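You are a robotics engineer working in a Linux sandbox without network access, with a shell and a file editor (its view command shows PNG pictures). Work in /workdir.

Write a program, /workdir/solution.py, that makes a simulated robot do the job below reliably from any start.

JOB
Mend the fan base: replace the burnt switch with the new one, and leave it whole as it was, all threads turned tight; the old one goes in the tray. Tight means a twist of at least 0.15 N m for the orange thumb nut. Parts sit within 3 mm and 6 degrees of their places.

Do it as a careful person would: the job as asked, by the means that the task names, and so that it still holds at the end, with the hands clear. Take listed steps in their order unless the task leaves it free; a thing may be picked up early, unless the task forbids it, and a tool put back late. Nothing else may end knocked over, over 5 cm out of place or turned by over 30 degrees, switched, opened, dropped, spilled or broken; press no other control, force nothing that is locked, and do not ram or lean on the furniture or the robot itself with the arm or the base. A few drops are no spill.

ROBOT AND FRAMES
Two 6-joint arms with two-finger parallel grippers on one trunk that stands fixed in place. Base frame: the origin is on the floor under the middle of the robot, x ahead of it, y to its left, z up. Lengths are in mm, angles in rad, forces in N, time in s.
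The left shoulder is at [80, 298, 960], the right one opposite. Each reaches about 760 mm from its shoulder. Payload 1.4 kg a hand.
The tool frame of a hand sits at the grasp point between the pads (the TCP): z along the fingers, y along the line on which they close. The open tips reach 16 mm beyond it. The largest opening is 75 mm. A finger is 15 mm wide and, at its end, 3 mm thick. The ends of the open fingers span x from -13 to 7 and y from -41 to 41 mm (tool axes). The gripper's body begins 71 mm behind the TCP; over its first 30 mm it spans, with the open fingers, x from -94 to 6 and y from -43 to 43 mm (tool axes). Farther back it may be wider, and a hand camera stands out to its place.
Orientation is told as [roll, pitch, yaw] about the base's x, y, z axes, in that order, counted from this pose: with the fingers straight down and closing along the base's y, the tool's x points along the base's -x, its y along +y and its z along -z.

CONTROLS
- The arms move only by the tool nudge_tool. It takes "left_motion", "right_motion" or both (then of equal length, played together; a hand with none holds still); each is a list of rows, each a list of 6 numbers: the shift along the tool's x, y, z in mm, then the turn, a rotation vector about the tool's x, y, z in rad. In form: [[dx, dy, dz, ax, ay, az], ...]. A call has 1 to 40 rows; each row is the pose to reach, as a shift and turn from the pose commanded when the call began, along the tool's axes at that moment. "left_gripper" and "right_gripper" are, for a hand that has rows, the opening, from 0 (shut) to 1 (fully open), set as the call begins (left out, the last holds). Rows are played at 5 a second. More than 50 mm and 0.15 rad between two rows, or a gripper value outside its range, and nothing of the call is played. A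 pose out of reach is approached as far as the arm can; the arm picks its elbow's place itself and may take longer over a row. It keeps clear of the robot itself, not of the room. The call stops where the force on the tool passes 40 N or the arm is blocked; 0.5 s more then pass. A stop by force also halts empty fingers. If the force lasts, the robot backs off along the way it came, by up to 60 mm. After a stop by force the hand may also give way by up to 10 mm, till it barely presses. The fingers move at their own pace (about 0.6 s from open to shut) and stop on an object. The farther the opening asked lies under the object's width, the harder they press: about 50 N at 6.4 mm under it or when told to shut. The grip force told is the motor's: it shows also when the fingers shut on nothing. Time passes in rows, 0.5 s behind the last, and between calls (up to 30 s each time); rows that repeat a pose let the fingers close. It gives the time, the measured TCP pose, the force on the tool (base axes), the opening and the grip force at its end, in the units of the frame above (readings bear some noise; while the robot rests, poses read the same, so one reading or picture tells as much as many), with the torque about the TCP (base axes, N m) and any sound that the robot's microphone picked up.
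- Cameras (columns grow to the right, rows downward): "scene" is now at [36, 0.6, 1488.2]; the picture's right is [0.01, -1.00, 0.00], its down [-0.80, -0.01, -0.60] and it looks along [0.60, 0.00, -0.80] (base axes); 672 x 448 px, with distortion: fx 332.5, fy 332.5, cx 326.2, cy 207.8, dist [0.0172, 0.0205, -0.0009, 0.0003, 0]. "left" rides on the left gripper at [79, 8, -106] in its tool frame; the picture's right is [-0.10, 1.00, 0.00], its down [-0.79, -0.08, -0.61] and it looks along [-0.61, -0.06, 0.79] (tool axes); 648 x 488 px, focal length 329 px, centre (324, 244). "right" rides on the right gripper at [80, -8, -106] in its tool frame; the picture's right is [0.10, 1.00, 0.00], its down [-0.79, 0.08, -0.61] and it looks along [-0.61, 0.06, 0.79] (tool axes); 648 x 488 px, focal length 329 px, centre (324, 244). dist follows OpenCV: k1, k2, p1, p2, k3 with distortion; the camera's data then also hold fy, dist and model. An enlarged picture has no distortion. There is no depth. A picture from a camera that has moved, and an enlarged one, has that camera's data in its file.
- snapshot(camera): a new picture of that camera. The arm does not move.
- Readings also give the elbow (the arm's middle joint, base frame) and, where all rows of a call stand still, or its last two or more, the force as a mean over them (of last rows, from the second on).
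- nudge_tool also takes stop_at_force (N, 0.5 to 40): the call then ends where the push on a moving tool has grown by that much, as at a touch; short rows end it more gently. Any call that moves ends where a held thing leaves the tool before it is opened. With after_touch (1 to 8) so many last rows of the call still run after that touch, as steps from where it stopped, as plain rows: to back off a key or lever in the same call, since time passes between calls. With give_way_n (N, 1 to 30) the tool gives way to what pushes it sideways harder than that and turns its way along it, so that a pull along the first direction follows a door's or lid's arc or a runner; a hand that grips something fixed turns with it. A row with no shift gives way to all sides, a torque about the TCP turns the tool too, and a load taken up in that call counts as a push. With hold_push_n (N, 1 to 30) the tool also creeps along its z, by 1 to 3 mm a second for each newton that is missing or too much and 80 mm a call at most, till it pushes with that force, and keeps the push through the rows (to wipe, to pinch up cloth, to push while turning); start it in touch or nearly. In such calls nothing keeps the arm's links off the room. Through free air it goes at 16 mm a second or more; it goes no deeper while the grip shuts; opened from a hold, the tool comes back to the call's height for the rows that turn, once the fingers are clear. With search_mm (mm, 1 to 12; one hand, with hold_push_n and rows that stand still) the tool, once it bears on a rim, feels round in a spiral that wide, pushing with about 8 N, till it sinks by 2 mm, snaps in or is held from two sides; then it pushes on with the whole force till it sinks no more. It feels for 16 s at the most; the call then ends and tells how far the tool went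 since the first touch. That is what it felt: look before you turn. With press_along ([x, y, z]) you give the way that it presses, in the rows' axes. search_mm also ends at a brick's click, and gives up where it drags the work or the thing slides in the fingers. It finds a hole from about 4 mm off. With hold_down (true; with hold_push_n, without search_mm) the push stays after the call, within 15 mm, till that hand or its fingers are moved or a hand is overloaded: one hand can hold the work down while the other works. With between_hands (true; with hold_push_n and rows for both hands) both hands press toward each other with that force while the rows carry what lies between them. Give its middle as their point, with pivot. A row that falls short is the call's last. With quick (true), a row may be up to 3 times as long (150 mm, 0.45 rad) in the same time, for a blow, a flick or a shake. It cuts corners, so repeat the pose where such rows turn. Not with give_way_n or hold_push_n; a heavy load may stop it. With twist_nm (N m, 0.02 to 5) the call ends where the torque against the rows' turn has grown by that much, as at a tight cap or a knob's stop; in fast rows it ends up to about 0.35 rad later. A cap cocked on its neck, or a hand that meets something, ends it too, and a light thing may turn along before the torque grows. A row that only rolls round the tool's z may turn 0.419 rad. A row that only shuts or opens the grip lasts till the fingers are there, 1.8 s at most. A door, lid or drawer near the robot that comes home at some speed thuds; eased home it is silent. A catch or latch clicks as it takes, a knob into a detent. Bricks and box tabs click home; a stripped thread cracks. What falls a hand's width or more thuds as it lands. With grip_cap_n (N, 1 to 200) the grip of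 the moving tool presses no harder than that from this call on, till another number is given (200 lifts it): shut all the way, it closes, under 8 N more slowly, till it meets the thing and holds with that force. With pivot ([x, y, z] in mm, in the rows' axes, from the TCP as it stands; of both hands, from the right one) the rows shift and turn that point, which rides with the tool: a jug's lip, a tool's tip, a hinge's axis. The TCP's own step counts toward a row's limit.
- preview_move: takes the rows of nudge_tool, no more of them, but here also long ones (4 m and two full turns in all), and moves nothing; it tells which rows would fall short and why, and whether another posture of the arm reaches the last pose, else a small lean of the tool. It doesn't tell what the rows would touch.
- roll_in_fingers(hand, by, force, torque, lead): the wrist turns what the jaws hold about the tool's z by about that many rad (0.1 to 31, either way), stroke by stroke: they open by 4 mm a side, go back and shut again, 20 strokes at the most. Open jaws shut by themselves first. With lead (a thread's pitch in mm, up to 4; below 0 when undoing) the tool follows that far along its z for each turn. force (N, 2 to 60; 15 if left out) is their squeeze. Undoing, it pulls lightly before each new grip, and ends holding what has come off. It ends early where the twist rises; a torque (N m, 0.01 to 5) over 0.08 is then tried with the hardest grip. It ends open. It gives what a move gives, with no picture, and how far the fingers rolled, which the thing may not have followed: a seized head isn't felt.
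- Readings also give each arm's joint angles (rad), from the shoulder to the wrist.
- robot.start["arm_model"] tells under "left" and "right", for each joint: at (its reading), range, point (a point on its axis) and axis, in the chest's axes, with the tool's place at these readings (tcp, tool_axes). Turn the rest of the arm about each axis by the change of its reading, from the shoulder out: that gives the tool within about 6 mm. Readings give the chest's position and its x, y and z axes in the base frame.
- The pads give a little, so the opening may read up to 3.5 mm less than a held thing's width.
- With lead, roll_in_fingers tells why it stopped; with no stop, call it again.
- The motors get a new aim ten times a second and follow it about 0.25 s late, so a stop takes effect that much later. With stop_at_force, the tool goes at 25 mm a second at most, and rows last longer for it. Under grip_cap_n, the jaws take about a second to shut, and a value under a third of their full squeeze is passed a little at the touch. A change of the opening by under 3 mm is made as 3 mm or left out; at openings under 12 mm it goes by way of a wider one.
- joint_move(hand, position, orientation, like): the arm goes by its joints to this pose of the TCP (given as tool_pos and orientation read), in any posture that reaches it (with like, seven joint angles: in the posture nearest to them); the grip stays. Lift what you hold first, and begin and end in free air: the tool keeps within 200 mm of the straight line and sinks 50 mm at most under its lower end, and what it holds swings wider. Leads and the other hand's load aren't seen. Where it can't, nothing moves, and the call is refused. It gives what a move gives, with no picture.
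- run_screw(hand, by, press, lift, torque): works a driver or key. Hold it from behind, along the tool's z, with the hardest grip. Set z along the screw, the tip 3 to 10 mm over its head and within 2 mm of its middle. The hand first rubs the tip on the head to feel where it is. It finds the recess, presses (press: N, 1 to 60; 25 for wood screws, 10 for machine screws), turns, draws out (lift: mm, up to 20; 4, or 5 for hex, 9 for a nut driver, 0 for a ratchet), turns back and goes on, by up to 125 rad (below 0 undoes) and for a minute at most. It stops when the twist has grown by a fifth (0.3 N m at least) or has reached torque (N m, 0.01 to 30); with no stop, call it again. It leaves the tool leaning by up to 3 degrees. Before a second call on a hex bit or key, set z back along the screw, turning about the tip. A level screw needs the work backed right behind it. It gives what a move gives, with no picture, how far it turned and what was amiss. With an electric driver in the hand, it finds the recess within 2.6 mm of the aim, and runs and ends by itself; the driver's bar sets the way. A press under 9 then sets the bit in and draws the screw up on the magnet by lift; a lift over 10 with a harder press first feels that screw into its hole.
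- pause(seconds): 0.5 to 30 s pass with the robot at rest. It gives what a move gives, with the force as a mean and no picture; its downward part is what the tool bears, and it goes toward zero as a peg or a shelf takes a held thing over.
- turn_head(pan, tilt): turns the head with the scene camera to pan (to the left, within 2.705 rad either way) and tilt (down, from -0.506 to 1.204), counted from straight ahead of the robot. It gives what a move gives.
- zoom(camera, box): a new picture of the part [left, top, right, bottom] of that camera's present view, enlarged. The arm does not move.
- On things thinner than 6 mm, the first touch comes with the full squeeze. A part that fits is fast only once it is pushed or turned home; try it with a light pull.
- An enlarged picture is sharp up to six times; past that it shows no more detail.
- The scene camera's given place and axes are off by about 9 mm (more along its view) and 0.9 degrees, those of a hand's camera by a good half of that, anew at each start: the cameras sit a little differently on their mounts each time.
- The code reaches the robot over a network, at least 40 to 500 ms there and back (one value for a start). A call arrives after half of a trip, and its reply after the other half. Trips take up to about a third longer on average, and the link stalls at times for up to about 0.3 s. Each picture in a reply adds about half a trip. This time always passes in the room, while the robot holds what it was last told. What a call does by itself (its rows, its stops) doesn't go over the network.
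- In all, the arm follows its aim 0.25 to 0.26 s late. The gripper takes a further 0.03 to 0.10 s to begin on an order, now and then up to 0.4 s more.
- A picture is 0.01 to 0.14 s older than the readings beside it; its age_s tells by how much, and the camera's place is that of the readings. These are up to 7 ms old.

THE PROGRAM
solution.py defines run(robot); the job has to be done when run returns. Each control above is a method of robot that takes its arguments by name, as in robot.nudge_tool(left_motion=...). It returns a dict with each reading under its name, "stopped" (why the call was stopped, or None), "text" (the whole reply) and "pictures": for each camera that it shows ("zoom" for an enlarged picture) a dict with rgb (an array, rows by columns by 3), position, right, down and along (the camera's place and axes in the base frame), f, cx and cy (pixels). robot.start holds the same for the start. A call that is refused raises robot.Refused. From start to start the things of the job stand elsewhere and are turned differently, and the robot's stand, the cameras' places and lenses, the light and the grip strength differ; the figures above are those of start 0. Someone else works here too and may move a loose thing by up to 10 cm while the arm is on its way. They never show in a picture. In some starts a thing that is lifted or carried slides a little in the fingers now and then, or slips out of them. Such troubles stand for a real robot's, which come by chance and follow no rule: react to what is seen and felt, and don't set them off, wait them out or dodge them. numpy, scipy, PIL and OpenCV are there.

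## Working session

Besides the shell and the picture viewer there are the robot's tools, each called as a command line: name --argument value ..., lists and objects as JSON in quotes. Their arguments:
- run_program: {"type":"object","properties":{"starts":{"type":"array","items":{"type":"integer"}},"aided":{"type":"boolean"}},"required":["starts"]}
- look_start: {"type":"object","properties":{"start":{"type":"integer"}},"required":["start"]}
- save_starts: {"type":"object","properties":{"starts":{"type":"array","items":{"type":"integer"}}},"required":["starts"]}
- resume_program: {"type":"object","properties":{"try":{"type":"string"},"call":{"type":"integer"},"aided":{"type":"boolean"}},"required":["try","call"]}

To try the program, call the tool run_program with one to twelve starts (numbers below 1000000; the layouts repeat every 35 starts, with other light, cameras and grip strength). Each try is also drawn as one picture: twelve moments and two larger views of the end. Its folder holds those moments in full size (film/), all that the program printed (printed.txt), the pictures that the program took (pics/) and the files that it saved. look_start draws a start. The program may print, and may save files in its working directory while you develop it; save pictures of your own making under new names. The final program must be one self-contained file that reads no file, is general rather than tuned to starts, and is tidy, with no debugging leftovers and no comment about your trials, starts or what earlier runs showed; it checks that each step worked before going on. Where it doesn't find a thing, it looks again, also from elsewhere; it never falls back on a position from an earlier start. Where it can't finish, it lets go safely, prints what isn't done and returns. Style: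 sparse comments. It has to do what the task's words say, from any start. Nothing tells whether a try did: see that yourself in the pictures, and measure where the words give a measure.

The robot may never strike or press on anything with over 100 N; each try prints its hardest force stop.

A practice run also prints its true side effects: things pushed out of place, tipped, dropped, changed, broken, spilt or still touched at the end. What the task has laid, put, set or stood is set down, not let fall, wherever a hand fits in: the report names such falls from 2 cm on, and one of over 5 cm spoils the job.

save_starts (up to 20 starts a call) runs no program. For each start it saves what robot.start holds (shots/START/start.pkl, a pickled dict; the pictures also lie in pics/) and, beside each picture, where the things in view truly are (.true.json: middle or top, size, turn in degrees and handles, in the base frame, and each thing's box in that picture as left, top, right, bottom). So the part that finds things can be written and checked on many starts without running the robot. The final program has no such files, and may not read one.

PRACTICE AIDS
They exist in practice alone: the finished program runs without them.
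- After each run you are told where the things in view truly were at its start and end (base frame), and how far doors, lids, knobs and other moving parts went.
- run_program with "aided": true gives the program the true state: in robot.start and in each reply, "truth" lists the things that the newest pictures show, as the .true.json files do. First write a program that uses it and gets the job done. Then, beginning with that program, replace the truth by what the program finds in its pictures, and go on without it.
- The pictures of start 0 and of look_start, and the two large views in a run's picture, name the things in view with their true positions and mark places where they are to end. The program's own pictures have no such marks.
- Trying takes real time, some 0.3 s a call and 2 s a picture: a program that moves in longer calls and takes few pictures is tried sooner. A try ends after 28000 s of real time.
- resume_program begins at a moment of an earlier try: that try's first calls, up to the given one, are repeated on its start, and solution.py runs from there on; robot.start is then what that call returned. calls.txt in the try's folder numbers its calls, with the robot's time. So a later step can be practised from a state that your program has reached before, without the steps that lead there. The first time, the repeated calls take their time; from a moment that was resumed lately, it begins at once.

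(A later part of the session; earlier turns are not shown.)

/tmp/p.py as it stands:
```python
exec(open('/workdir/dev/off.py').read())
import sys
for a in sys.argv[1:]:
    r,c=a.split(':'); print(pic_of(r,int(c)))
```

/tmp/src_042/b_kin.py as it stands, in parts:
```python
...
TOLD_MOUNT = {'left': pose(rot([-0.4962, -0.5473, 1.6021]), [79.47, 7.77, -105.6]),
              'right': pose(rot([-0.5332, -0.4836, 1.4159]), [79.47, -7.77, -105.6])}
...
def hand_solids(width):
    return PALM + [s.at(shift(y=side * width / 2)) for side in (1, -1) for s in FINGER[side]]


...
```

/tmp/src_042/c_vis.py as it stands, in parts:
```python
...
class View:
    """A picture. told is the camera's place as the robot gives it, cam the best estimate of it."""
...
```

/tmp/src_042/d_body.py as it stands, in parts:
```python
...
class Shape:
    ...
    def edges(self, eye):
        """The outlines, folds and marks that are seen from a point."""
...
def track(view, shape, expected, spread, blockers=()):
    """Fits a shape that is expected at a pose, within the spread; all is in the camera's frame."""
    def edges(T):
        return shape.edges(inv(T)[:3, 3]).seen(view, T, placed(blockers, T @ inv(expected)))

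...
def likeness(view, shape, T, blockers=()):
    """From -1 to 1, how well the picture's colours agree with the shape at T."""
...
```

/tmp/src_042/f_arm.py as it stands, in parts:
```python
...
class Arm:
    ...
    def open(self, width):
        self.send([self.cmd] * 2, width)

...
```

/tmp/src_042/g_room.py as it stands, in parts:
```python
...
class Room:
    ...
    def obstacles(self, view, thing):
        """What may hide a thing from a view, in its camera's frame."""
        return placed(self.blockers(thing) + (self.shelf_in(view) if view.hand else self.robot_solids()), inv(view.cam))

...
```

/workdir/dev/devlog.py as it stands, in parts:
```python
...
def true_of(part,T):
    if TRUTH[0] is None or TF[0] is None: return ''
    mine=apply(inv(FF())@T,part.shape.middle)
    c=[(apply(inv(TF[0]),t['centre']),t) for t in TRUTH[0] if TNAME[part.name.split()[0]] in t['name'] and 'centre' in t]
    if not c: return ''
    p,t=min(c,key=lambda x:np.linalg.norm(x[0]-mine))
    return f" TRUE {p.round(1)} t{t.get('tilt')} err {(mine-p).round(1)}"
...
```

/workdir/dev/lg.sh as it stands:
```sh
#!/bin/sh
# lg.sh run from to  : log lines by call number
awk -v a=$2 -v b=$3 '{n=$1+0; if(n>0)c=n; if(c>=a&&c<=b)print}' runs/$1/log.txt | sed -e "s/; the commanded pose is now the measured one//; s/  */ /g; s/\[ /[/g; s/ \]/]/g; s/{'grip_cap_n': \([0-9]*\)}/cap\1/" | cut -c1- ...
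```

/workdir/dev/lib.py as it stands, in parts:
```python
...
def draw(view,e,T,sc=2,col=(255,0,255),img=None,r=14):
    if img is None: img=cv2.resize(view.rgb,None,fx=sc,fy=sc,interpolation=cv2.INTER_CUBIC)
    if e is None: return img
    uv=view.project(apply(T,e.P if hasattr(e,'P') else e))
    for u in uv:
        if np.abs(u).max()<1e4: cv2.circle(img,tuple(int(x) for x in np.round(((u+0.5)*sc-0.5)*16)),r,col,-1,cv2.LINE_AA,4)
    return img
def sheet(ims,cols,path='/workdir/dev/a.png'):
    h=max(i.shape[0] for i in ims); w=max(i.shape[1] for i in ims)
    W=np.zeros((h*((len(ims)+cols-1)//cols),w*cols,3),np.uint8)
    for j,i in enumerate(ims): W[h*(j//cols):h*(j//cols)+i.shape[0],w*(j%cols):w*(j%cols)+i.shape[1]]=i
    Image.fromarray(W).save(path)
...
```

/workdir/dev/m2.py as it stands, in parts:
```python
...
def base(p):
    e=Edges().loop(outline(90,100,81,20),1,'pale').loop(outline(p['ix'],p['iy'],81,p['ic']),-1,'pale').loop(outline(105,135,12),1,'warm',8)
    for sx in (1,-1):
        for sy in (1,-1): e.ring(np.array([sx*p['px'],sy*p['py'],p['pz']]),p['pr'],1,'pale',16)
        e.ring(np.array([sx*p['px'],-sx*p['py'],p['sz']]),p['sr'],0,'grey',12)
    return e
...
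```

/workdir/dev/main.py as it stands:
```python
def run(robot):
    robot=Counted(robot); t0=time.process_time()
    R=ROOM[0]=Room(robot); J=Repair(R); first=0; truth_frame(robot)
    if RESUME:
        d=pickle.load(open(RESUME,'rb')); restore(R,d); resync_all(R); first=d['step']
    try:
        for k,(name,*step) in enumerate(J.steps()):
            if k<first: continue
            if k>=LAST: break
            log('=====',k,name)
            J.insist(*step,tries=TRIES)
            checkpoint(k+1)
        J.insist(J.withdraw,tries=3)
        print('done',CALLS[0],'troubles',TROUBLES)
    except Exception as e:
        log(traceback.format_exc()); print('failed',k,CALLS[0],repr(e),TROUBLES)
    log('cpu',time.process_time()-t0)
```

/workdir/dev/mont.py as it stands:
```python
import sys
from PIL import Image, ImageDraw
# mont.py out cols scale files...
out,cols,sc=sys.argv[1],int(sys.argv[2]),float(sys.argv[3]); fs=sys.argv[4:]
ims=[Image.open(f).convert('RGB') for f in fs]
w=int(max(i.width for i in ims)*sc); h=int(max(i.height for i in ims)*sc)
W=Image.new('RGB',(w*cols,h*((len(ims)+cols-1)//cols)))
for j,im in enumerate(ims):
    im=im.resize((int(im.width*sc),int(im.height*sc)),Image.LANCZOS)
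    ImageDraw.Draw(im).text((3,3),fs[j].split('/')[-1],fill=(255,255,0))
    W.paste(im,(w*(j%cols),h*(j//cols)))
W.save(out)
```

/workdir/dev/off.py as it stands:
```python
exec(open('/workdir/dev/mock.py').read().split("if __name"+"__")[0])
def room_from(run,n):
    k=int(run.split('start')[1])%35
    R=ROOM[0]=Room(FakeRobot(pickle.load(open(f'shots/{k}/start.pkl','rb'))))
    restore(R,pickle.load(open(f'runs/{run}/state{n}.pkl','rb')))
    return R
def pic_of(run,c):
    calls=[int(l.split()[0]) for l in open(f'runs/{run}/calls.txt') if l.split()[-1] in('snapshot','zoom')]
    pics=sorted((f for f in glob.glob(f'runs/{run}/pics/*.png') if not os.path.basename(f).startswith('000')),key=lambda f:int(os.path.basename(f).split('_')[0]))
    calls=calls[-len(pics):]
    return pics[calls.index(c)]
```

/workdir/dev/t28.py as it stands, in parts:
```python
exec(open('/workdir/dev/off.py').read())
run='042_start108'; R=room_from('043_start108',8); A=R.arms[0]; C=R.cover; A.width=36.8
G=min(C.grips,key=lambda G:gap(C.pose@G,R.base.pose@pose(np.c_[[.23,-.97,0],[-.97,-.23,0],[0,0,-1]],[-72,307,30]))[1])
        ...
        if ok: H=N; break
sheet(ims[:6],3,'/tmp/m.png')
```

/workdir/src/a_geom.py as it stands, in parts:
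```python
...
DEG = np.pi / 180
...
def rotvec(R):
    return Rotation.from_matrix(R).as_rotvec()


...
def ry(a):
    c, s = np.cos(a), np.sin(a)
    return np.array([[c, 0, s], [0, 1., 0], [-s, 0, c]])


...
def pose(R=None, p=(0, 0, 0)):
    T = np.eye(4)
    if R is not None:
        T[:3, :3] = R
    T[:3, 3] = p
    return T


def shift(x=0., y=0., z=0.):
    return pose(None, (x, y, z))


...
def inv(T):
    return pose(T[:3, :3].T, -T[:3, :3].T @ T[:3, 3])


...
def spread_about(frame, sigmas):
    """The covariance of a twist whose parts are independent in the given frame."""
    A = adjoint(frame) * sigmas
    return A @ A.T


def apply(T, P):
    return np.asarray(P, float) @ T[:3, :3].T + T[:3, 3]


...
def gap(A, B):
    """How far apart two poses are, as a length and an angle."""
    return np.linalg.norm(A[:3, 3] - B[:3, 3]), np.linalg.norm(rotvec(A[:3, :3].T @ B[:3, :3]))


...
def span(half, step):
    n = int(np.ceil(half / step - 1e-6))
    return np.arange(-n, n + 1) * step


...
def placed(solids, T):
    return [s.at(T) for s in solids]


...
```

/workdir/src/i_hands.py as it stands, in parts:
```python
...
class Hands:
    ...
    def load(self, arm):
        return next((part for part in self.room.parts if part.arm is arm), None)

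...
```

```bash
cd /workdir; cat dev/mk.sh; cat dev/final.sh; ls dev; cat dev/trace.py 2>/dev/null | head -120
```

```text
#!/bin/sh
# usage: mk.sh [resume pickle] ; env LAST, TRIES
cd /workdir
cat src/*.py dev/devlog.py > solution.py
echo "RESUME='$1'; LAST=${LAST:-99}; TRIES=${TRIES:-6}" >> solution.py
cat dev/main.py >> solution.py
#!/bin/sh
cd /workdir
cat src/*.py | grep -v '# DEV$' > solution.py
python - <<'P'
import re,ast,collections
s=open('/workdir/solution.py').read(); t=ast.parse(s)
words=collections.Counter(re.findall(r'\w+',s))
names=[n.name for n in ast.walk(t) if isinstance(n,(ast.FunctionDef,ast.ClassDef))]+[x.id for n in t.body if isinstance(n,ast.Assign) for tg in n.targets for x in ast.walk(tg) if isinstance(x,ast.Name)]
print('unused:',[n for n in names if words[n]<2],'| trace' ,words['trace'],'| lines',s.count('\n'),'| longest',max(map(len,s.split('\n'))))
attrs={x.attr for x in ast.walk(t) if isinstance(x,ast.Attribute) and isinstance(x.ctx,ast.Store)}-{x.attr for x in ast.walk(t) if isinstance(x,ast.Attribute) and isinstance(x.ctx,ast.Load)}
print('stored only:',attrs)
exec(compile(s,'solution.py','exec'),{})
P
a.png
b.png
ba.py
devlog.py
ed.py
ev.sh
exp0.py
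exp1.py
exp2.py
exp3.py
exp4.py
exp5.py
exp6.py
exp7.py
final.sh
fingerpar.pkl
io_.py
kin.py
lg.sh
lib.py
m1.pkl
m1.py
m2.pkl
m2.py
m3.pkl
m3.py
m4.py
m5.py
m6.py
m7.py
main.py
map.py
mk.sh
mkx.sh
mock.py
models.py
mont.py
off.py
scenes0.png
scenes1.png
scenes2.png
summ.py
t1.py
t10.py
t11.py
t12.py
t13.py
t14.py
t15.py
t16.py
t17.py
t18.py
t19.py
t2.py
t20.py
t21.py
t22.py
t23.py
t24.py
t25.py
t26.py
t27.py
t28.py
t3.py
t4.py
t5.py
t6.py
t7.py
t8.py
t9.py
vis.py
```

```bash
cd /workdir; cat > dev/t29.py <<'E'
exec(open('/workdir/dev/off.py').read())
import time
run='042_start108'; R=room_from('043_start108',8); A=R.arms[0]; C=R.cover; A.width=36.8
G=min(C.grips,key=lambda G:gap(C.pose@G,R.base.pose@pose(np.c_[[.23,-.97,0],[-.97,-.23,0],[0,0,-1]],[-72,307,30]))[1])
ims=[]
for c in (485,487,488,497,506,623):
    v=View(load(pic_of(run,c)),A.frame); v.reading=v.told@inv(TOLD_MOUNT[A.hand]); v.cam=A.true_of(v.reading)@A.mount; v.hand=placed(hand_solids(A.width),inv(A.mount))
    H=inv(G); others=R.obstacles(v,C); t0=time.time(); res=[]
    for a in span(80*DEG,20*DEG):
        H1=shift(z=8)@pose(ry(a))@shift(z=2)@H
        spread=spread_about(inv(H1)@shift(z=8),np.array([7,.4,7,.012,.1,.012]))
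        fit=track(v,C.shape,inv(A.mount)@H1,spread,others)
        res.append((fit.share*fit.count,a,fit))
    res.sort(key=lambda r:-r[0])
    for s,a,fit in res[:3]:
        N=A.mount@fit.T; d=N@inv(H)
        print(c,round(np.degrees(a)),round(fit.share,2),fit.count,'like',round(likeness(v,C.shape,fit.T,others),2),'pads at',apply(inv(N),[1,0,8]).round(1),np.degrees(rotvec(d[:3,:3])).round(1),round(time.time()-t0,1))
    fit=res[0][2]
    ims.append(draw(v,C.shape.edges(inv(fit.T)[:3,3]),fit.T,sc=1,r=18))
sheet(ims[:6],3,'/tmp/m.png')
E
python dev/t29.py
```

```text
485 -20 0.72 139 like 0.34 pads at [-0.2  1.  47.6] [-0.3 -0.2  0.2] 1.3
485 20 0.72 138 like 0.34 pads at [-0.2  1.  47.6] [-0.3 -0.2  0.2] 1.3
485 0 0.71 137 like 0.34 pads at [-0.2  1.  47.6] [-0.3 -0.2  0.2] 1.4
487 -80 0.72 92 like 0.73 pads at [-0.3  3.6 54.2] [ -0.1 -63.7  -0.1] 1.5
487 -60 0.6 90 like 0.73 pads at [-0.3  3.7 54.3] [ -0.1 -63.7  -0.1] 1.5
487 -20 0.18 28 like 0.06 pads at [ 0.1 -2.4 26.3] [  0.1 -17.7   0. ] 1.5
488 -80 0.71 91 like 0.72 pads at [-0.3  3.6 54.2] [ -0.1 -63.7  -0.2] 1.5
488 -60 0.61 87 like 0.72 pads at [-0.3  3.6 54.3] [ -0.1 -63.7  -0.1] 1.5
488 -40 0.18 28 like 0.49 pads at [-0.   3.8 42.5] [ -0.1 -50.1  -0.2] 1.6
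497 -80 0.73 96 like 0.73 pads at [-0.4  3.6 54.3] [ -0.4 -63.8  -0.2] 1.4
497 -60 0.64 96 like 0.73 pads at [-0.4  3.6 54.3] [ -0.4 -63.8  -0.2] 1.5
497 -40 0.22 34 like 0.48 pads at [ 0.   2.5 48.2] [ -0.3 -47.5  -0. ] 1.5
506 -80 0.74 92 like 0.73 pads at [-0.4  3.5 54.3] [ -0.4 -63.8  -0.2] 1.5
506 -60 0.64 88 like 0.72 pads at [-0.4  3.5 54.3] [ -0.4 -63.8  -0.2] 1.5
506 0 0.19 29 like -0.07 pads at [-0.3 -8.9  3. ] [ 0.5 -6.   0.1] 1.6
623 0 0.63 129 like 0.29 pads at [ -0.  -13.1  45.4] [ 1.1 -1.4  0.2] 1.4
623 20 0.63 128 like 0.29 pads at [  0.  -13.8  45.8] [ 1.  -0.5 -0.1] 1.5
623 -20 0.61 120 like 0.29 pads at [ -0.4 -13.1  45.4] [ 0.9 -1.4  0.2] 1.5
```

View /tmp/m.png

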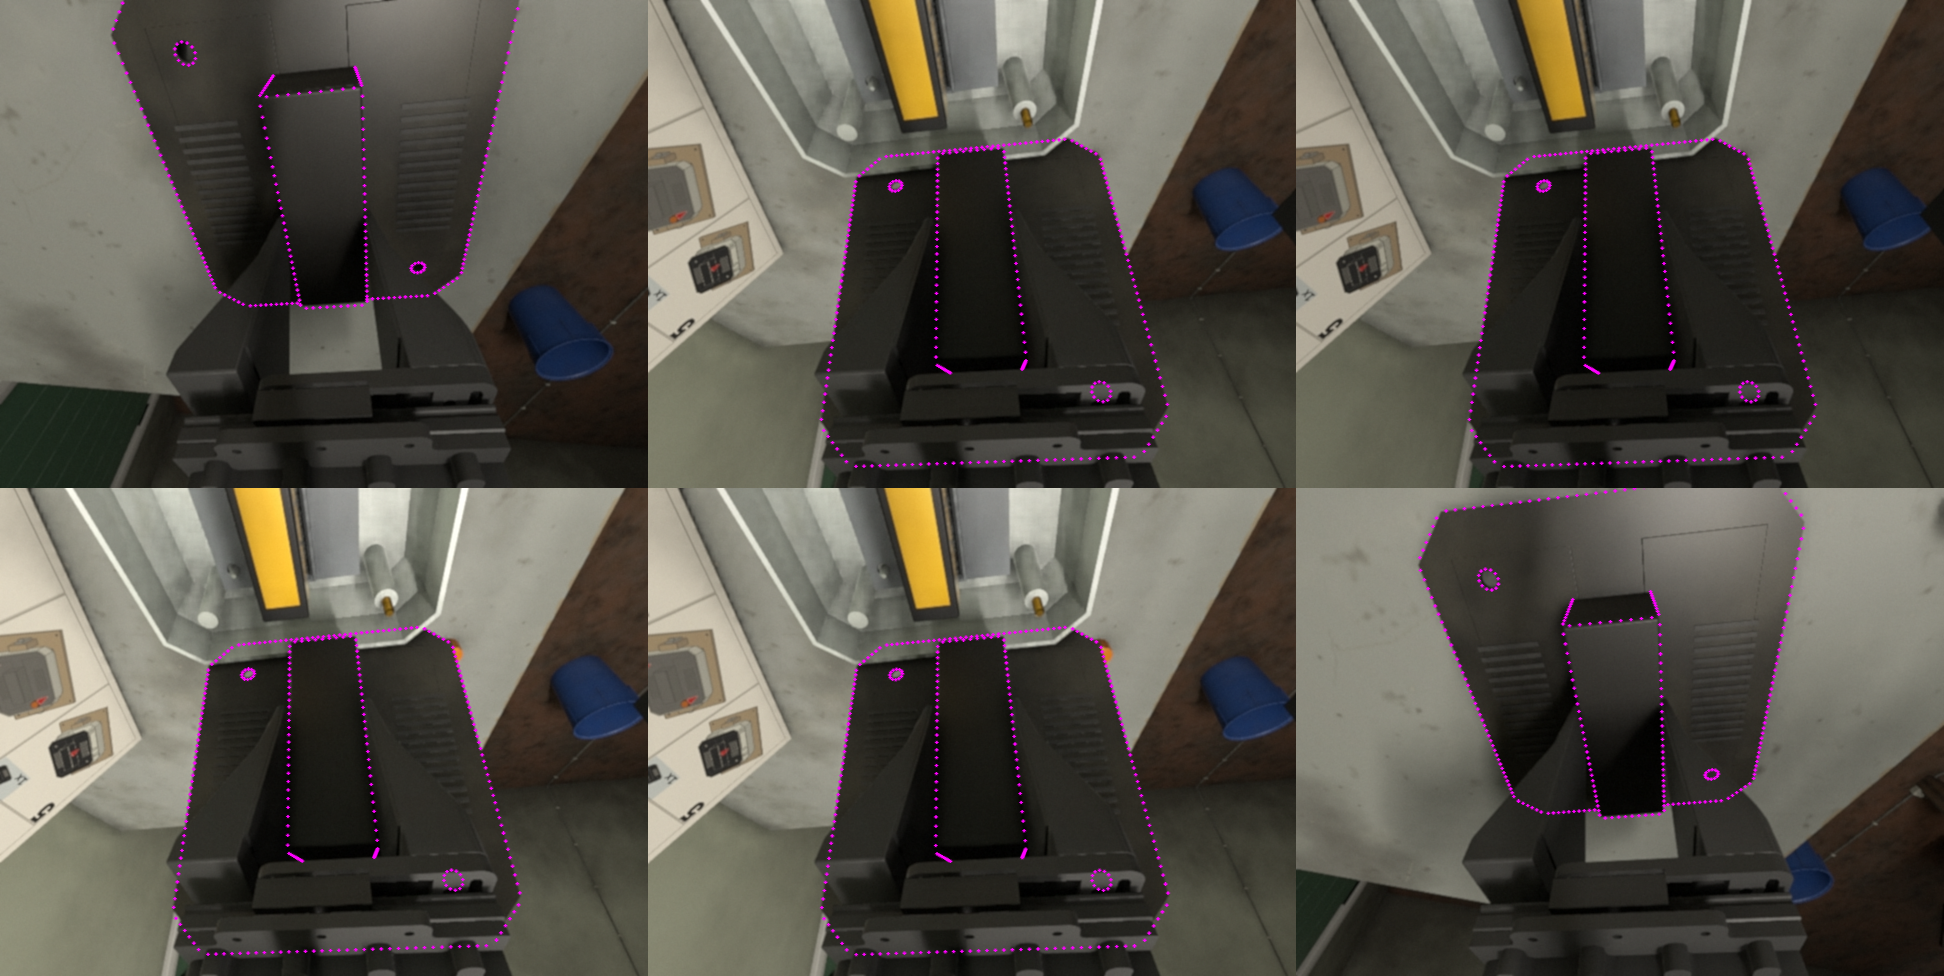

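```bash
cd /workdir; ls runs/043_start112/ov | head -40 | tr '\n' ' '; F=$(python /tmp/p.py 043_start112:18 043_start112:19 043_start112:29 043_start112:30 043_start112:35 043_start112:36 043_start112:291 043_start112:292 043_start112:902); python dev/mont.py /tmp/m.png 3 0.9 $F; sh dev/lg.sh 043_start112 8 66 160
```

```text
0007_search.jpg 0011_sight.jpg 0013_sight.jpg 0016_sight.jpg 0018_sight.jpg 0021_sight.jpg 0024_sight.jpg 0027_sight.jpg 0029_sight.jpg 0032_sight.jpg 0035_sight.jpg 0038_sight.jpg 0043_sight.jpg 0076_sight.jpg 0079_sight.jpg 0082_sight.jpg 0085_sight.jpg 0088_sight.jpg 0090_sight.jpg 0093_sight.jpg 0096_sight.jpg 0099_sight.jpg 0104_sight.jpg 0136_sight.jpg 0139_sight.jpg 0142_sight.jpg 0145_sight.jpg 0147_sight.jpg 0150_sight.jpg 0152_sight.jpg 0155_sight.jpg 0158_sight.jpg 0161_sight.jpg 0166_sight.jpg 0195_sight.jpg 0198_sight.jpg 0201_sight.jpg 0204_sight.jpg 0206_sight.jpg 0209_sight.jpg  9 REGISTER 0.7511627906976744 323 [-1.6 0.1 -0.]
 10 25 l n28 g75 [-49.1 5.5 199.7] lag [1.3 -0.2 0.6] [0. -0.5 0.6] F [-2.4 0.8 -0.8] M [0.02 -0.02 0.04] w 75.0 
 11 sight fan base 0.63 178 change [12.4 -6.9 -11.1] [1.38 -1.44 0.22]
 12 30 l n20 g75 [55.6 138.2 128.7] lag [-0.8 1.6 -0.1] [0.6 0.5 0.5] F [-3.8 -0.4 -0.2] M [0. 0.02 0.05] w 75.0 
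 13 sight fan base 0.68 203 change [2.9 -2. 0.6] [-0.42 0.33 0.04]
 14 37 l n27 [-225.4 357. 294.7] lag [0.6 0.2 -0.8] [0.1 -0.1 -0.3] F [-0.2 0.3 -1.2] M [0.03 -0.02 -0.01] w 75.0 
 15 46 r n40 g75 [-62.2 -62.8 172.4] lag [1.9 -0.7 1.1] [-0.1 -0.1 -0.7] F [-2.2 -2. 0.1] M [-0.02 0.03 -0.05] w 75.0 
 16 sight fan base 0.94 228 change [13.6 -7.1 -16.3] [-2.18 -2.71 4.15]
 17 50 r n13 g75 [56.9 -149.9 118.8] lag [1.3 -0.5 0.7] [0. -0.6 -0.8] F [-3.3 -1.5 -0.2] M [0.03 -0.03 -0.02] w 75.0 
 18 sight fan base 0.93 272 change [-0.6 -0.8 4.1] [0.52 -0.02 -0.07]
 19 recognise new switch 0.6 0.3 
 20 57 r n12 g75 [27.1 -135.3 124.2] lag [-2.2 -1.9 -3.3] [-0.5 0.7 0.5] F [3. 2.2 -0.1] M [-0.01 0.06 0.] w 75.0 
 21 sight fan base 0.71 95 change [-0.8 0.6 -2.6] [-0.08 0.18 0.17]
 22 66 r n39 [-226.6 -660.6 290.5] lag [-0.6 -2.1 0.3] [-0.6 -0.2 -0.3] F [-1.2 1.5 -1.3] M [-0.04 -0.02 -0.04] w 75.0 
 23 72 l n24 g75 [-57.1 111.6 135.5] lag [0.1 -0.2 0.3] [0.4 -0.2 0.5] F [-2.7 -0.1 -0.2] M [-0.01 -0.05 0.02] w 75.0 
 24 sight fan base 0.78 261 change [0.8 -0.3 0.] [0.07 -0.22 -0.22]
 25 78 l n24 [-224.2 358.4 296.3] lag [0.6 0.6 0.6] [0.3 0.1 -0.4] F [-1.7 -1. -1.3] M [0.02 -0.04 0.01] w 75.0 
 26 86 r n35 g75 [-35.9 -204. 85.] lag [0.9 -0.2 2.4] [0.2 -0.5 -0.5] F [-2.9 -1.7 0.2] M [-0.02 -0.01 -0.02] w 75.0 
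 27 sight fan base 0.9 124 change [2. 0.2 1.7] [0.32 -0.26 -0.57]
 28 90 r n14 g75 [53.8 -233.6 71.4] lag [-1. -1.8 0.4] [-0.5 0.3 -0.4] F [1. 0.5 0.2] M [0.01 0.04 -0.03] w 75.0 
 29 sight fan base 0.77 158 change [-1.8 3. 1.] [-0.1 0.09 0.29]
 30 recognise new switch 0.62 0.39 
 31 97 r n10 g75 [54.2 -176. 127.7] lag [-1.1 -0.3 -2.2] [-0.1 0.4 0.4] F [2.3 0.7 -0.5] M [0.01 0.04 0.02] w 75.0 
 32 sight fan base 0.89 284 change [0.5 -2.9 -2.] [-0.07 0.08 -0.03]
 33 recognise new switch 0.61 0.22 
 34 105 r n13 g75 [19.8 -303.5 76.4] lag [1.6 0.1 -1.4] [0.2 -0. 0.6] F [1.8 0.6 -0.9] M [0. -0.01 0.02] w 75.0 
 35 sight fan base 0.91 73 change [1.1 3.5 2.2] [0.28 -0.29 0.13]
 36 recognise new switch 0.55 0.42 
 37 116 r n29 g75 [-317.3 -60.6 161.3] lag [-0.3 -1. -0.2] [0.5 -0. -0.3] F [-0.8 -1.6 0.2] M [0.02 0.01 0.] w 75.0 
 38 sight fan base 0.59 40 change [0.5 -2. -4.6] [-0.66 0.3 -0.06]
 39 121 r n20 g75 [-276.5 -106.6 68.7] lag [-0.3 -2.1 -0.5] [-0.6 -0.2 0.6] F [1.2 1.2 -0.5] M [-0.02 -0.01 0.01] w 75.0 
 40 sight fan base 0.0 0 change [-0. -0. 0.] [0. 0. 0.]
 41 130 r n38 [-225.8 -653.7 291.5] lag [1.3 -0.8 1.1] [-0. -0.4 -0.3] F [-1.1 1.5 -1.4] M [-0.03 -0.02 0.] w 75.0 
 42 135 l n19 g75 [-290.5 167.3 170.7] lag [-2.5 1.7 1.4] [0.3 0.3 -0.4] F [0.1 -0.1 0.8] M [0.03 0.04 -0.04] w 75.0 
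 43 sight fan base 0.85 33 change [1. -1. -0.1] [-0.11 -0.3 -0.19]
 43 SHELF 0.22 5.9
 43 SHELF 0.22 5.9
 43 SHELF 0.22 5.9
 44 142 l n30 g75 [152.3 161.5 148.7] lag [-2.7 -1.3 1.4] [-0.5 0.4 -0.1] F [-3.6 -0.1 -0.4] M [-0.03 0. 0.03] w 75.0 
 45 sight fan base 0.0 0 change [0. 0. 0.] [-0. -0. 0.]
 46 150 l n30 [-224.3 357.7 294.] lag [0. 1. -2.4] [0.3 0.3 0.4] F [0. 0.3 -1.2] M [0.03 -0.03 0.06] w 75.0 
 47 157 r n32 g75 [-272.7 -266.5 68.7] lag [1.3 -2. -0.5] [-0. -0.6 0.6] F [-1. -0.7 0.6] M [0.02 -0.07 0.06] w 75.0 
 48 sight fan base 0.0 0 change [-0. -0. 0.] [0. 0. -0.]
 49 165 r n32 [-225.4 -652.9 288.4] lag [1.6 -0. -2.] [-0.1 -0.5 0.] F [-0.9 1.5 -1.1] M [-0.01 -0.04 0.01] w 75.0 
 50 170 l n19 g75 [-310.3 311.9 73.3] lag [-1.2 -0.9 2.] [0.3 0.7 0.1] F [0.1 -0.5 0.7] M [-0.01 0.06 0.01] w 75.0 
 51 sight fan base 0.0 0 change [0. 0. -0.] [0. 0. -0.]
 51 SHELF 0.22 5.9
 51 SHELF 0.22 5.9
 51 SHELF 0.22 5.9
 52 175 l n19 [-223.9 355.7 296.3] lag [0.4 -1. -0.] [-0.2 -0.4 -0.] F [0.3 0.4 -0.6] M [-0.02 0.01 0.01] w 75.0 
 53 182 r n33 g75 [123. -326.2 188.9] lag [-0.6 -1.1 0.2] [-0.3 -0.2 -0.5] F [-3.9 -0.6 -0.8] M [-0.03 0. -0.07] w 75.0 
 54 sight fan base 0.0 0 change [0. -0. -0.] [-0. 0. 0.]
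 55 190 r n33 [-227.7 -654.5 289.6] lag [-0.6 -1.6 -0.8] [-0.7 -0.1 -0.4] F [-1.4 1.4 -1.4] M [-0.05 0.03 -0.02] w 75.0 
 56 195 l n18 g75 [-272. 406. 80.9] lag [-2.1 -0. 1.2] [0.3 0.4 0.3] F [0.2 -0.1 0.7] M [-0.01 0.02 0.01] w 75.0 
 57 sight fan base 0.0 0 change [0. 0. -0.] [0. 0. -0.]
 58 200 l n18 [-223.3 356.9 294.1] lag [1. 0.2 -2.2] [-0.2 -0.2 0.] F [-0. 0.3 -1.1] M [0. -0.01 -0.04] w 75.0 
 59 205 r n24 g75 [-273.6 -419.5 71.8] lag [-0.5 -1.4 2.6] [0.4 0.4 -0.] F [-0.6 0.1 0.6] M [0.02 0.02 -0.04] w 75.0 
 60 sight fan base 0.0 0 change [-0. -0. -0.] [0. 0. 0.]
 61 211 r n23 [-226.5 -653.8 289.6] lag [0.6 -0.9 -0.8] [-0.1 -0.1 -0.3] F [0.1 -0.2 -1.2] M [0. -0.02 0.02] w 75.0 
 62 216 l n19 g75 [-292.4 466.3 81.6] lag [-2.5 -0.7 2.] [-0. 0.6 -0.] F [-0.7 -2.1 0.4] M [-0.01 0.03 -0.02] w 75.0 
 63 sight fan base 0.0 0 change [0. 0. 0.] [0. -0. 0.]
 63 SHELF 0.13 5.9
 63 SHELF 0.13 5.9
 63 SHELF 0.13 5.9
 64 221 l n18 g75 [-93.1 565.3 75.7] lag [-2.4 -0.5 2.1] [0.1 0.7 -0.1] F [-2.3 -2.9 0.2] M [-0.05 0.02 -0.01] w 75.0 
 65 sight fan base 0.0 0 change [0. 0. 0.] [0. -0. 0.]
 65 TROUBLE the new switch is not to be found
 66 223 l n2 g75 [-93. 565.4 75.7] lag [-2.3 -0.4 2.1] [0.1 0.7 -0.1] F [-2.3 -2.8 0.1] M [-0.04 0.06 -0.04] w 75.0 
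```

View /tmp/m.png

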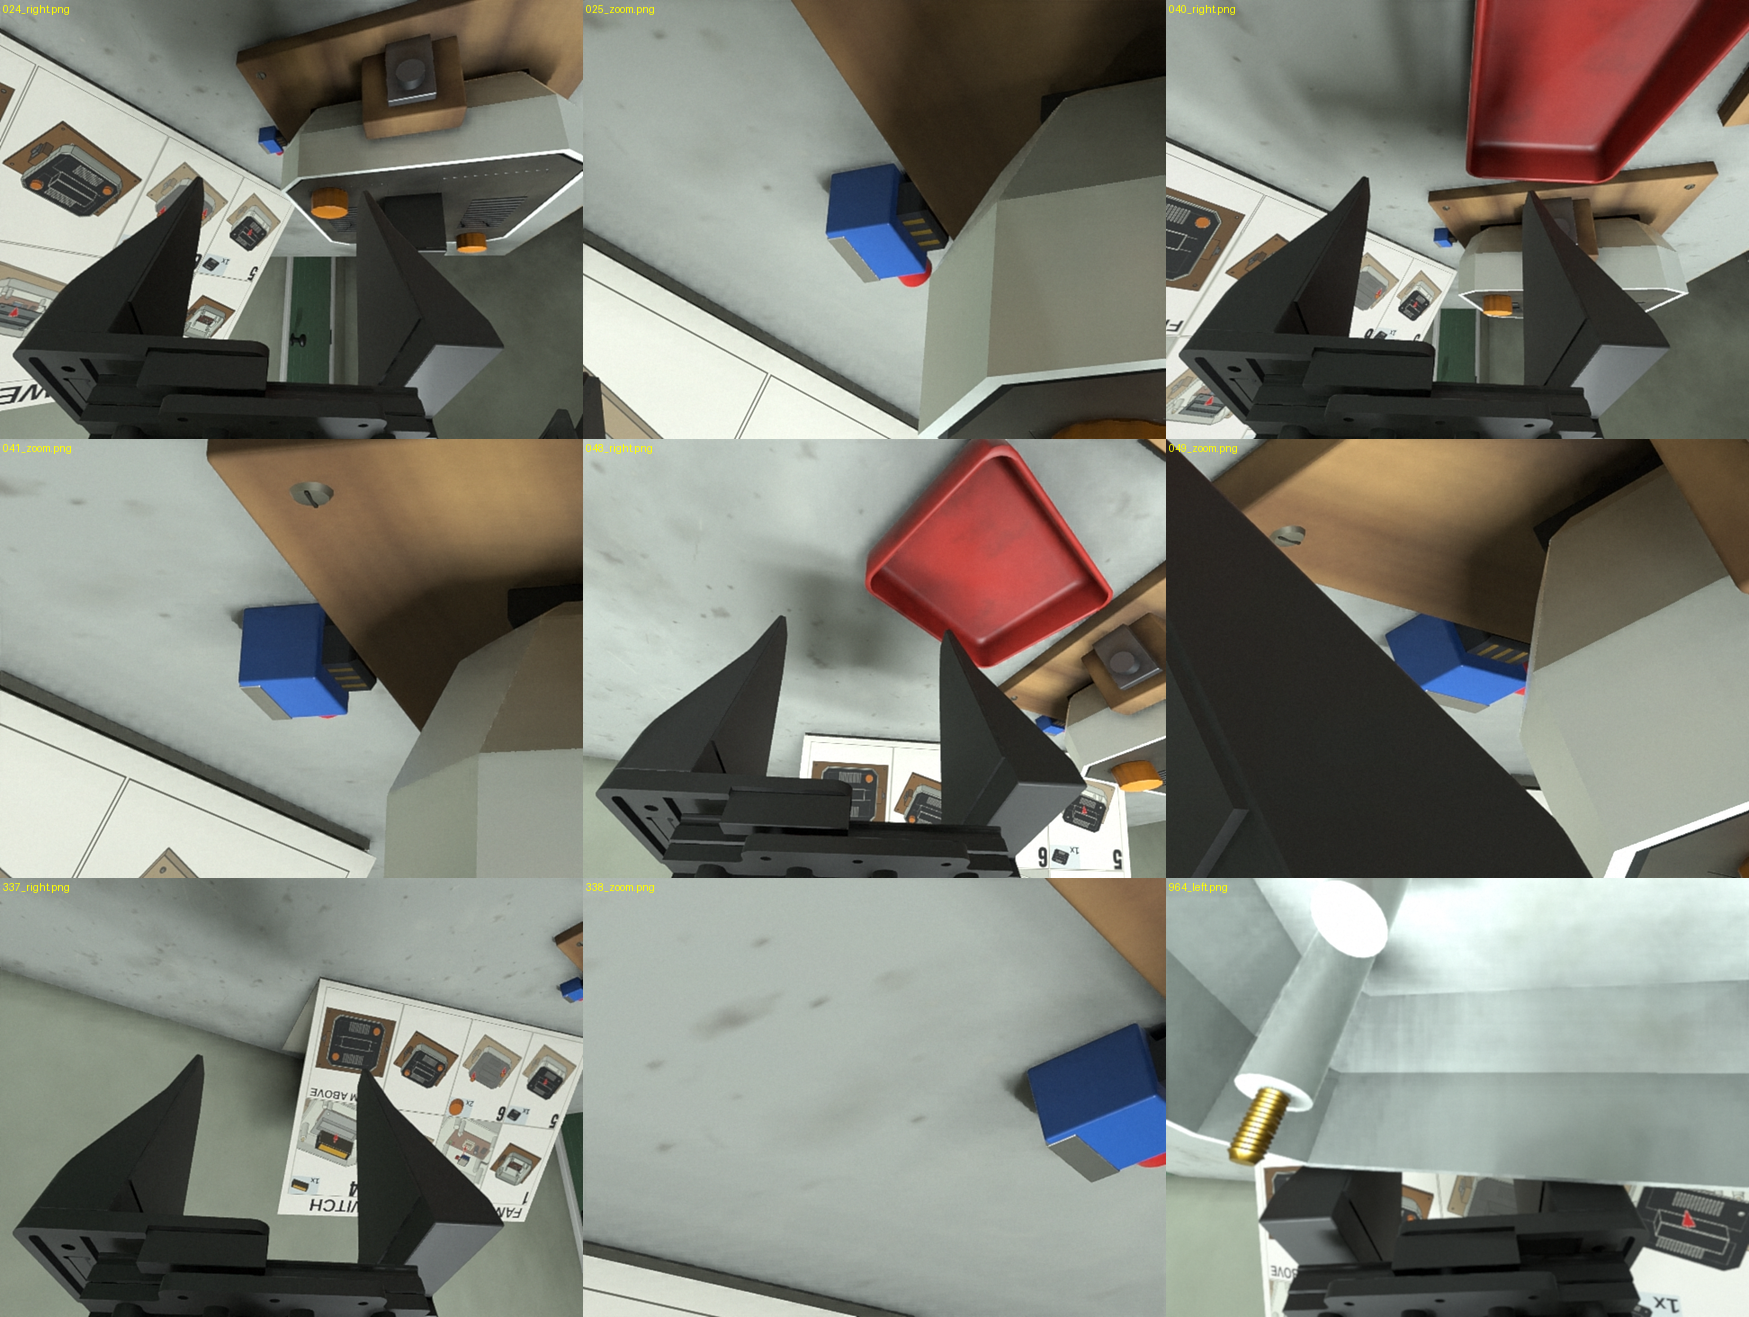

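```bash
cd /workdir; cat src/b_kin.py; sed -n 1,232p src/a_geom.py | grep -n "def \|class " ; grep -n "def entry" -A22 src/a_geom.py; grep -n "def behind" -A6 src/a_geom.py; sh dev/lg.sh 043_start112 893 910 170
```

```text
# ---------------------------------------------------------------- the robot's build

SIDE = {'left': 1., 'right': -1.}
FINGERS_DOWN = np.diag([-1., 1., -1.])
# The elbow is kept bent: nearly straight, it does not follow well and spoils the force readings.
Q_LOW = np.array([-1.9, -1.47, 0.6, -1.47, 0.2, -2.])
Q_HIGH = np.array([1.9, 2., 2.9, 1.48, 2.94, 2.])
Q_REST = np.array([-0.8, 0.05, 1.55, 1.35, np.pi / 2, 0.])
UPPER_ARM, FOREARM, FOREARM_ANGLE, WRIST = 264., np.hypot(245, 60), np.arctan2(60, 245), 74.
WRIST_TO_TCP = np.array([44., 0., 166.3])
TOLD_MOUNT = {'left': pose(rot([-0.4962, -0.5473, 1.6021]), [79.47, 7.77, -105.6]),
              'right': pose(rot([-0.5332, -0.4836, 1.4159]), [79.47, -7.77, -105.6])}


def shoulder(hand):
    return np.array([60., 300. * SIDE[hand], 960.])


def tool_axes(yaw, lean=0.):
    """Fingers down and turned by yaw, with their tips leaning ahead by lean."""
    return rz(yaw) @ ry(-lean) @ FINGERS_DOWN


def arm_points(hand, q):
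    """For one set of joint angles or many: the tool's pose, and the places of the elbow and the two wrist joints."""
    s, (turn, lift, elbow, bend, tip, roll) = SIDE[hand], q.T
    pitch = lift + elbow + bend - np.pi / 2
    rises = np.array([np.pi / 2 - lift, np.pi / 2 - lift - elbow + FOREARM_ANGLE, -pitch]).T
    out, up = (np.cumsum(f(rises) * [UPPER_ARM, FOREARM, WRIST], -1).T for f in (np.cos, np.sin))
    joints = shoulder(hand) + np.stack([(out + 20) * np.cos(turn), (out + 20) * np.sin(-s * turn), up], -1)
    R = Rotation.from_euler('ZYX', np.array([-s * turn, pitch - np.pi / 2, s * (tip - np.pi / 2)]).T)
    T = np.zeros(q.shape[:-1] + (4, 4)) + np.eye(4)
    T[..., :3, :3] = (R * Rotation.from_rotvec(np.multiply.outer(s * roll, UP))).as_matrix() @ FINGERS_DOWN
    T[..., :3, 3] = joints[2] + T[..., :3, :3] @ WRIST_TO_TCP
    return T, joints


def forward(hand, q):
    return arm_points(hand, q)[0]


def solve_arm(hand, T, least_bend=0.):
    """The joint angles for one tool pose or many; out of reach, the elbow has its least bend."""
    s, R = SIDE[hand], T[..., :3, :3]
    w = T[..., :3, 3] - R @ WRIST_TO_TCP - shoulder(hand)
    azimuth = np.arctan2(w[..., 1], w[..., 0])
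    c, n = np.cos(azimuth)[..., None], np.sin(azimuth)[..., None]
    ahead, aside, up = c * R[..., 0, :] + n * R[..., 1, :], c * R[..., 1, :] - n * R[..., 0, :], R[..., 2, :]
    pitch = np.arctan2(-up[..., 2], ahead[..., 2])
    x, z = np.hypot(w[..., 0], w[..., 1]) - 20. - WRIST * np.cos(pitch), w[..., 2] + WRIST * np.sin(pitch)
    bend = np.arccos(np.clip((x * x + z * z - UPPER_ARM ** 2 - FOREARM ** 2) / (2 * UPPER_ARM * FOREARM), -1, np.cos(least_bend)))
    lift = np.pi / 2 - np.arctan2(z, x) - np.arctan2(FOREARM * np.sin(bend), UPPER_ARM + FOREARM * np.cos(bend))
    elbow = bend + FOREARM_ANGLE
    hinge = -np.sin(pitch)[..., None] * ahead - np.cos(pitch)[..., None] * up
    return np.stack([-s * azimuth, lift, elbow, pitch - lift - elbow + np.pi / 2,
                     np.pi / 2 + s * np.arcsin(np.clip(aside[..., 2], -1, 1)), s * np.arctan2(hinge[..., 1], hinge[..., 0])], -1)


def leaned(hand, T, angle):
    """One tool pose or many, turned about the TCP so that the tips lean farther from the shoulder."""
    out = (T[..., :3, 3] - T[..., :3, :3] @ WRIST_TO_TCP - shoulder(hand)) * [1, 1, 0]
    axis = np.cross(out, UP) / np.linalg.norm(out, axis=-1, keepdims=True)
    T = T.copy()
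    T[..., :3, :3] = Rotation.from_rotvec(axis * angle).as_matrix() @ T[..., :3, :3]
    return T


def eased(hand, T):
    """The tool pose, with a little more lean where the elbow or the wrist's hinge is at its end."""
    for angle in np.arange(0, 8, 0.25) * DEG:
        q = solve_arm(hand, leaned(hand, T, angle))
        if q[2] > Q_LOW[2] and q[3] < Q_HIGH[3]:
            return leaned(hand, T, angle)
    return T


def jacobian(hand, q):
    """The tool's motion, in its own axes, for each joint's."""
    back = inv(forward(hand, q))
    return np.array([untwist(back @ T) / 1e-4 for T in forward(hand, q + 1e-4 * np.eye(6))]).T


# z, the back edge's x, and the thickness
FINGER_PROFILE = [(16., -4.5, 3.), (-10., -30., 7.5), (-34., -55., 17.), (-49., -92., 25.), (-66., -94., 25.)]


def finger_piece(a, b, side):
    return Solid([(x, side * y, z) for z, back, thick in (a, b) for x in (back, 6.5) for y in (0, thick)])


def finger_skin():
    z = np.r_[16:-34:-4, -34:-49:-2.5, -49:-66:-8]
    heights, backs, thicknesses = np.transpose(FINGER_PROFILE[::-1])
    return np.concatenate([np.c_[x, y, z] for x in (np.interp(z, heights, backs), 6.5 + 0 * z)
                           for y in (np.interp(z, heights, thicknesses), 0 * z)])


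FINGER = {side: [finger_piece(a, b, side) for a, b in zip(FINGER_PROFILE, FINGER_PROFILE[1:])] for side in (1, -1)}
FINGER_SKIN = finger_skin()
PALM = [block(50, 45, -101, -62, (-44, 0)), post(32, -170, -101, (-44, 0))]
PALM_SKIN = np.concatenate([s.skin(24) for s in PALM + [block(50, 8, -128, -112, (30, 0))]])
CAMERA_SKIN = block(15, 11, -17, 1).skin(16)
SIGHT_LINE = np.linspace([12, 0, 2], [80, 0, -106], 14)


def hand_solids(width):
    return PALM + [s.at(shift(y=side * width / 2)) for side in (1, -1) for s in FINGER[side]]


def hand_skin(hand, width):
    finger = FINGER_SKIN + [0, width / 2, 0]
    return np.concatenate([finger, finger * [1, -1, 1], PALM_SKIN, apply(TOLD_MOUNT[hand], CAMERA_SKIN)])


def arm_solids(hand, T):
    elbow, hinge, wrist = arm_points(hand, solve_arm(hand, T))[1]
    return [rod(shoulder(hand), elbow, 55), rod(elbow, hinge, 50), rod(hinge, wrist, 45)] + placed(hand_solids(75), T)


SHELF = block(165, 430, 500, 850)
TRUNK = [SHELF, post(50, 850, 1450)] + [post(84, 850, 990, shoulder(hand)[:2]) for hand in SIDE]
17:class Trouble(Exception):
23:def rot(v):
27:def rotvec(R):
31:def rz(a):
36:def ry(a):
41:def rx(a):
46:def pose(R=None, p=(0, 0, 0)):
54:def shift(x=0., y=0., z=0.):
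58:def twist(x):
62:def twists(X):
68:def untwist(T):
72:def inv(T):
76:def adjoint(T):
81:def spread_about(frame, sigmas):
87:def apply(T, P):
91:def unit(v):
95:def heading(T):
99:def levelled(T):
103:def turned(T, a):
108:def raised(T, h):
112:def swing(a, b):
119:def gap(A, B):
124:def blend(A, B, t):
128:def between(A, B, step=20., turn=0.1):
134:def span(half, step):
139:def grid_moves(xs=(0,), ys=(0,), zs=(0,), turns=(0,)):
148:def outline(hx, hy, z, cut=0., at=(0, 0)):
155:class Solid:
158:    def __init__(self, corners, planes=None):
164:    def at(self, T):
167:    def distance(self, P):
170:    def entry(self, eye, rays, slack=0.):
178:    def hides(self, eye, P, slack=0.):
181:    def skin(self, step):
192:def block(hx, hy, z0, z1, at=(0, 0), cut=0.):
196:def post(r, z0, z1, at=(0, 0)):
200:def prism(r, z0, z1, at=(0, 0), bevel=0., n=16):
206:def rod(a, b, r):
210:def walls(outer, inner, depth):
215:def placed(solids, T):
219:def behind(solids, eye, P):
224:def clearance(P, solids, enough=30.):
170:    def entry(self, eye, rays, slack=0.):
171-        """After how many of its lengths each ray meets the body; infinite if it misses."""
172-        a = self.planes[:, :3] @ eye + self.planes[:, 3] - slack
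173-        b = rays @ self.planes[:, :3].T
174-        t = -a / np.where(np.abs(b) < 1e-9, 1e-9, b)
175-        enter = np.where(b < 0, t, 0).max(-1)
176-        return np.where(enter < np.where(b >= 0, t, np.inf).min(-1), enter, np.inf)
177-
178-    def hides(self, eye, P, slack=0.):
179-        return self.entry(eye, P - eye, slack) < 1
180-
181-    def skin(self, step):
182-        """Points all over the surface."""
183-        pts = [self.corners]
184-        for a, b, c in self.corners[ConvexHull(self.corners).simplices]:
185-            n = int(np.ceil(max(np.linalg.norm(b - a), np.linalg.norm(c - a), np.linalg.norm(c - b)) / step))
186-            i, j = np.triu_indices(n + 1)
187-            pts.append(a + np.outer(i / n, b - a) + np.outer(1 - j / n, c - a))
188-        pts = np.concatenate(pts)
189-        return pts[np.unique(np.round(pts / (0.7 * step)), axis=0, return_index=True)[1]]
190-
191-
192-def block(hx, hy, z0, z1, at=(0, 0), cut=0.):
219:def behind(solids, eye, P):
220-    """Which points the solids hide."""
221-    return np.any([s.hides(eye, P) for s in solids], 0)
222-
223-
224-def clearance(P, solids, enough=30.):
225-    """The least distance from the points to the solids, up to enough."""
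 893 recognise new switch 0.6 0.4 [102.8 -69. 19.] tilt 94.9 yaw 89.3 TRUE [117. -35. 8.] t90 err [-9.6 -27.9 10.5]
 893 PLAN new switch from [107.1 -55.7 8.2] tilt 90.0 yaw 90.0 left width 34.0 48.0 roll -8 lean 20 cost 22.77 stops
 894 2613 r n36 [-235.5 -646.1 289.] lag [0.5 -0.7 1.4] [-0.2 -0.4 0.4] F [-1.2 1. -1.1] M [-0.03 -0.04 0.07] w 75.0 
 895 2621 l n40 g48 [112.5 -43.9 58.8] lag [-4.8 3.9 1.2] [0.6 0.8 0.7] F [-0.6 0.2 0.3] M [0.05 0.03 0.04] w 47.9 
 896 2622 l n1 g48 [114.7 -44.8 58.5] lag [-2.6 3. 0.9] [0.3 0.4 0.7] F [-3.1 0.9 0.8] M [0.05 0.05 0.01] w 47.9 
 897 sight fan base 0.81 100 change [-1.5 1. -1.1] [0.21 0.24 -0.14]
 898 2624 l n2 [113.7 -44.7 44.3] lag [-3.6 3.1 -0.3] [0.6 0.6 0.5] F [-5.1 2. -0.4] M [0.01 0.05 0.05] w 47.9 
 899 2625 l n1 [116.9 -46.4 41.9] lag [-3. 3.7 0.3] [0.4 0.5 0.5] F [-5.3 1.7 1.] M [-0.02 0.02 0.01] w 47.9 
 900 2626 l n1 [117.4 -47.1 39.5] lag [-2.9 4. 1.1] [0.4 0.4 0.4] F [-5. 1.6 0.3] M [0.05 0.04 0.02] w 47.9 
 901 2626 l n1 [117.6 -47.9 36.] lag [-2.7 3.7 1.2] [0.4 0.4 0.4] F [-4.2 1.7 0.5] M [0.05 0.02 0.01] w 47.9 
 902 sight fan base 0.74 76 change [-0.3 0.4 -0.2] [0.05 0.03 0.]
 903 2628 l n2 [117.6 -47.6 35.8] lag [-2.7 4.1 1.] [0.5 0.3 0.4] F [-4.1 1. 1.2] M [0.03 0.07 0.02] w 47.9 
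 904 2629 l n1 [117.5 -48. 32.3] lag [-2.7 3.9 1.9] [0.5 0.2 0.3] F [-3.6 1.3 1.8] M [0.01 0.03 -0.01] w 48.2 
 905 2630 l n1 [117.4 -46.5 30.1] lag [-2.7 5.3 4.9] [0.7 0.2 0.3] F [1.4 0.5 10.9] M [0.29 0.06 0.08] w 47.9 
 906 2630 l n1 [117.3 -46.9 28.3] lag [-2.9 5.9 9.9] [0.8 0.3 0.3] F [-6.5 3.7 13.5] M [0.37 0.02 0.09] w 47.9 
 907 2631 l n1 [117.4 -47.5 27.5] lag [-2.9 6. 13.3] [1. 0.2 0.4] F [-2.4 2. 19.7] M [0.53 0.07 0.13] w 47.9 
 907 TROUBLE the left hand has met something on its way down
 908 2632 l n2 g58 [118.1 -50.5 27.8] lag [-2.2 3. 13.6] [0.6 0. 0.2] F [-5.4 1.9 18.5] M [0.57 0.04 0.16] w 58.0 
 909 2633 l n1 [118.6 -50.9 29.] lag [-1.7 2.6 9.8] [0.5 -0.2 0.2] F [-1.3 1.4 15.5] M [0.44 0.04 0.11] w 58.0 
 910 2634 l n1 [119.1 -51. 29.8] lag [-1.2 2.5 7.6] [0.5 -0.3 0.2] F [-1.8 0.8 11.2] M [0.34 0. 0.08] w 58.0 
```

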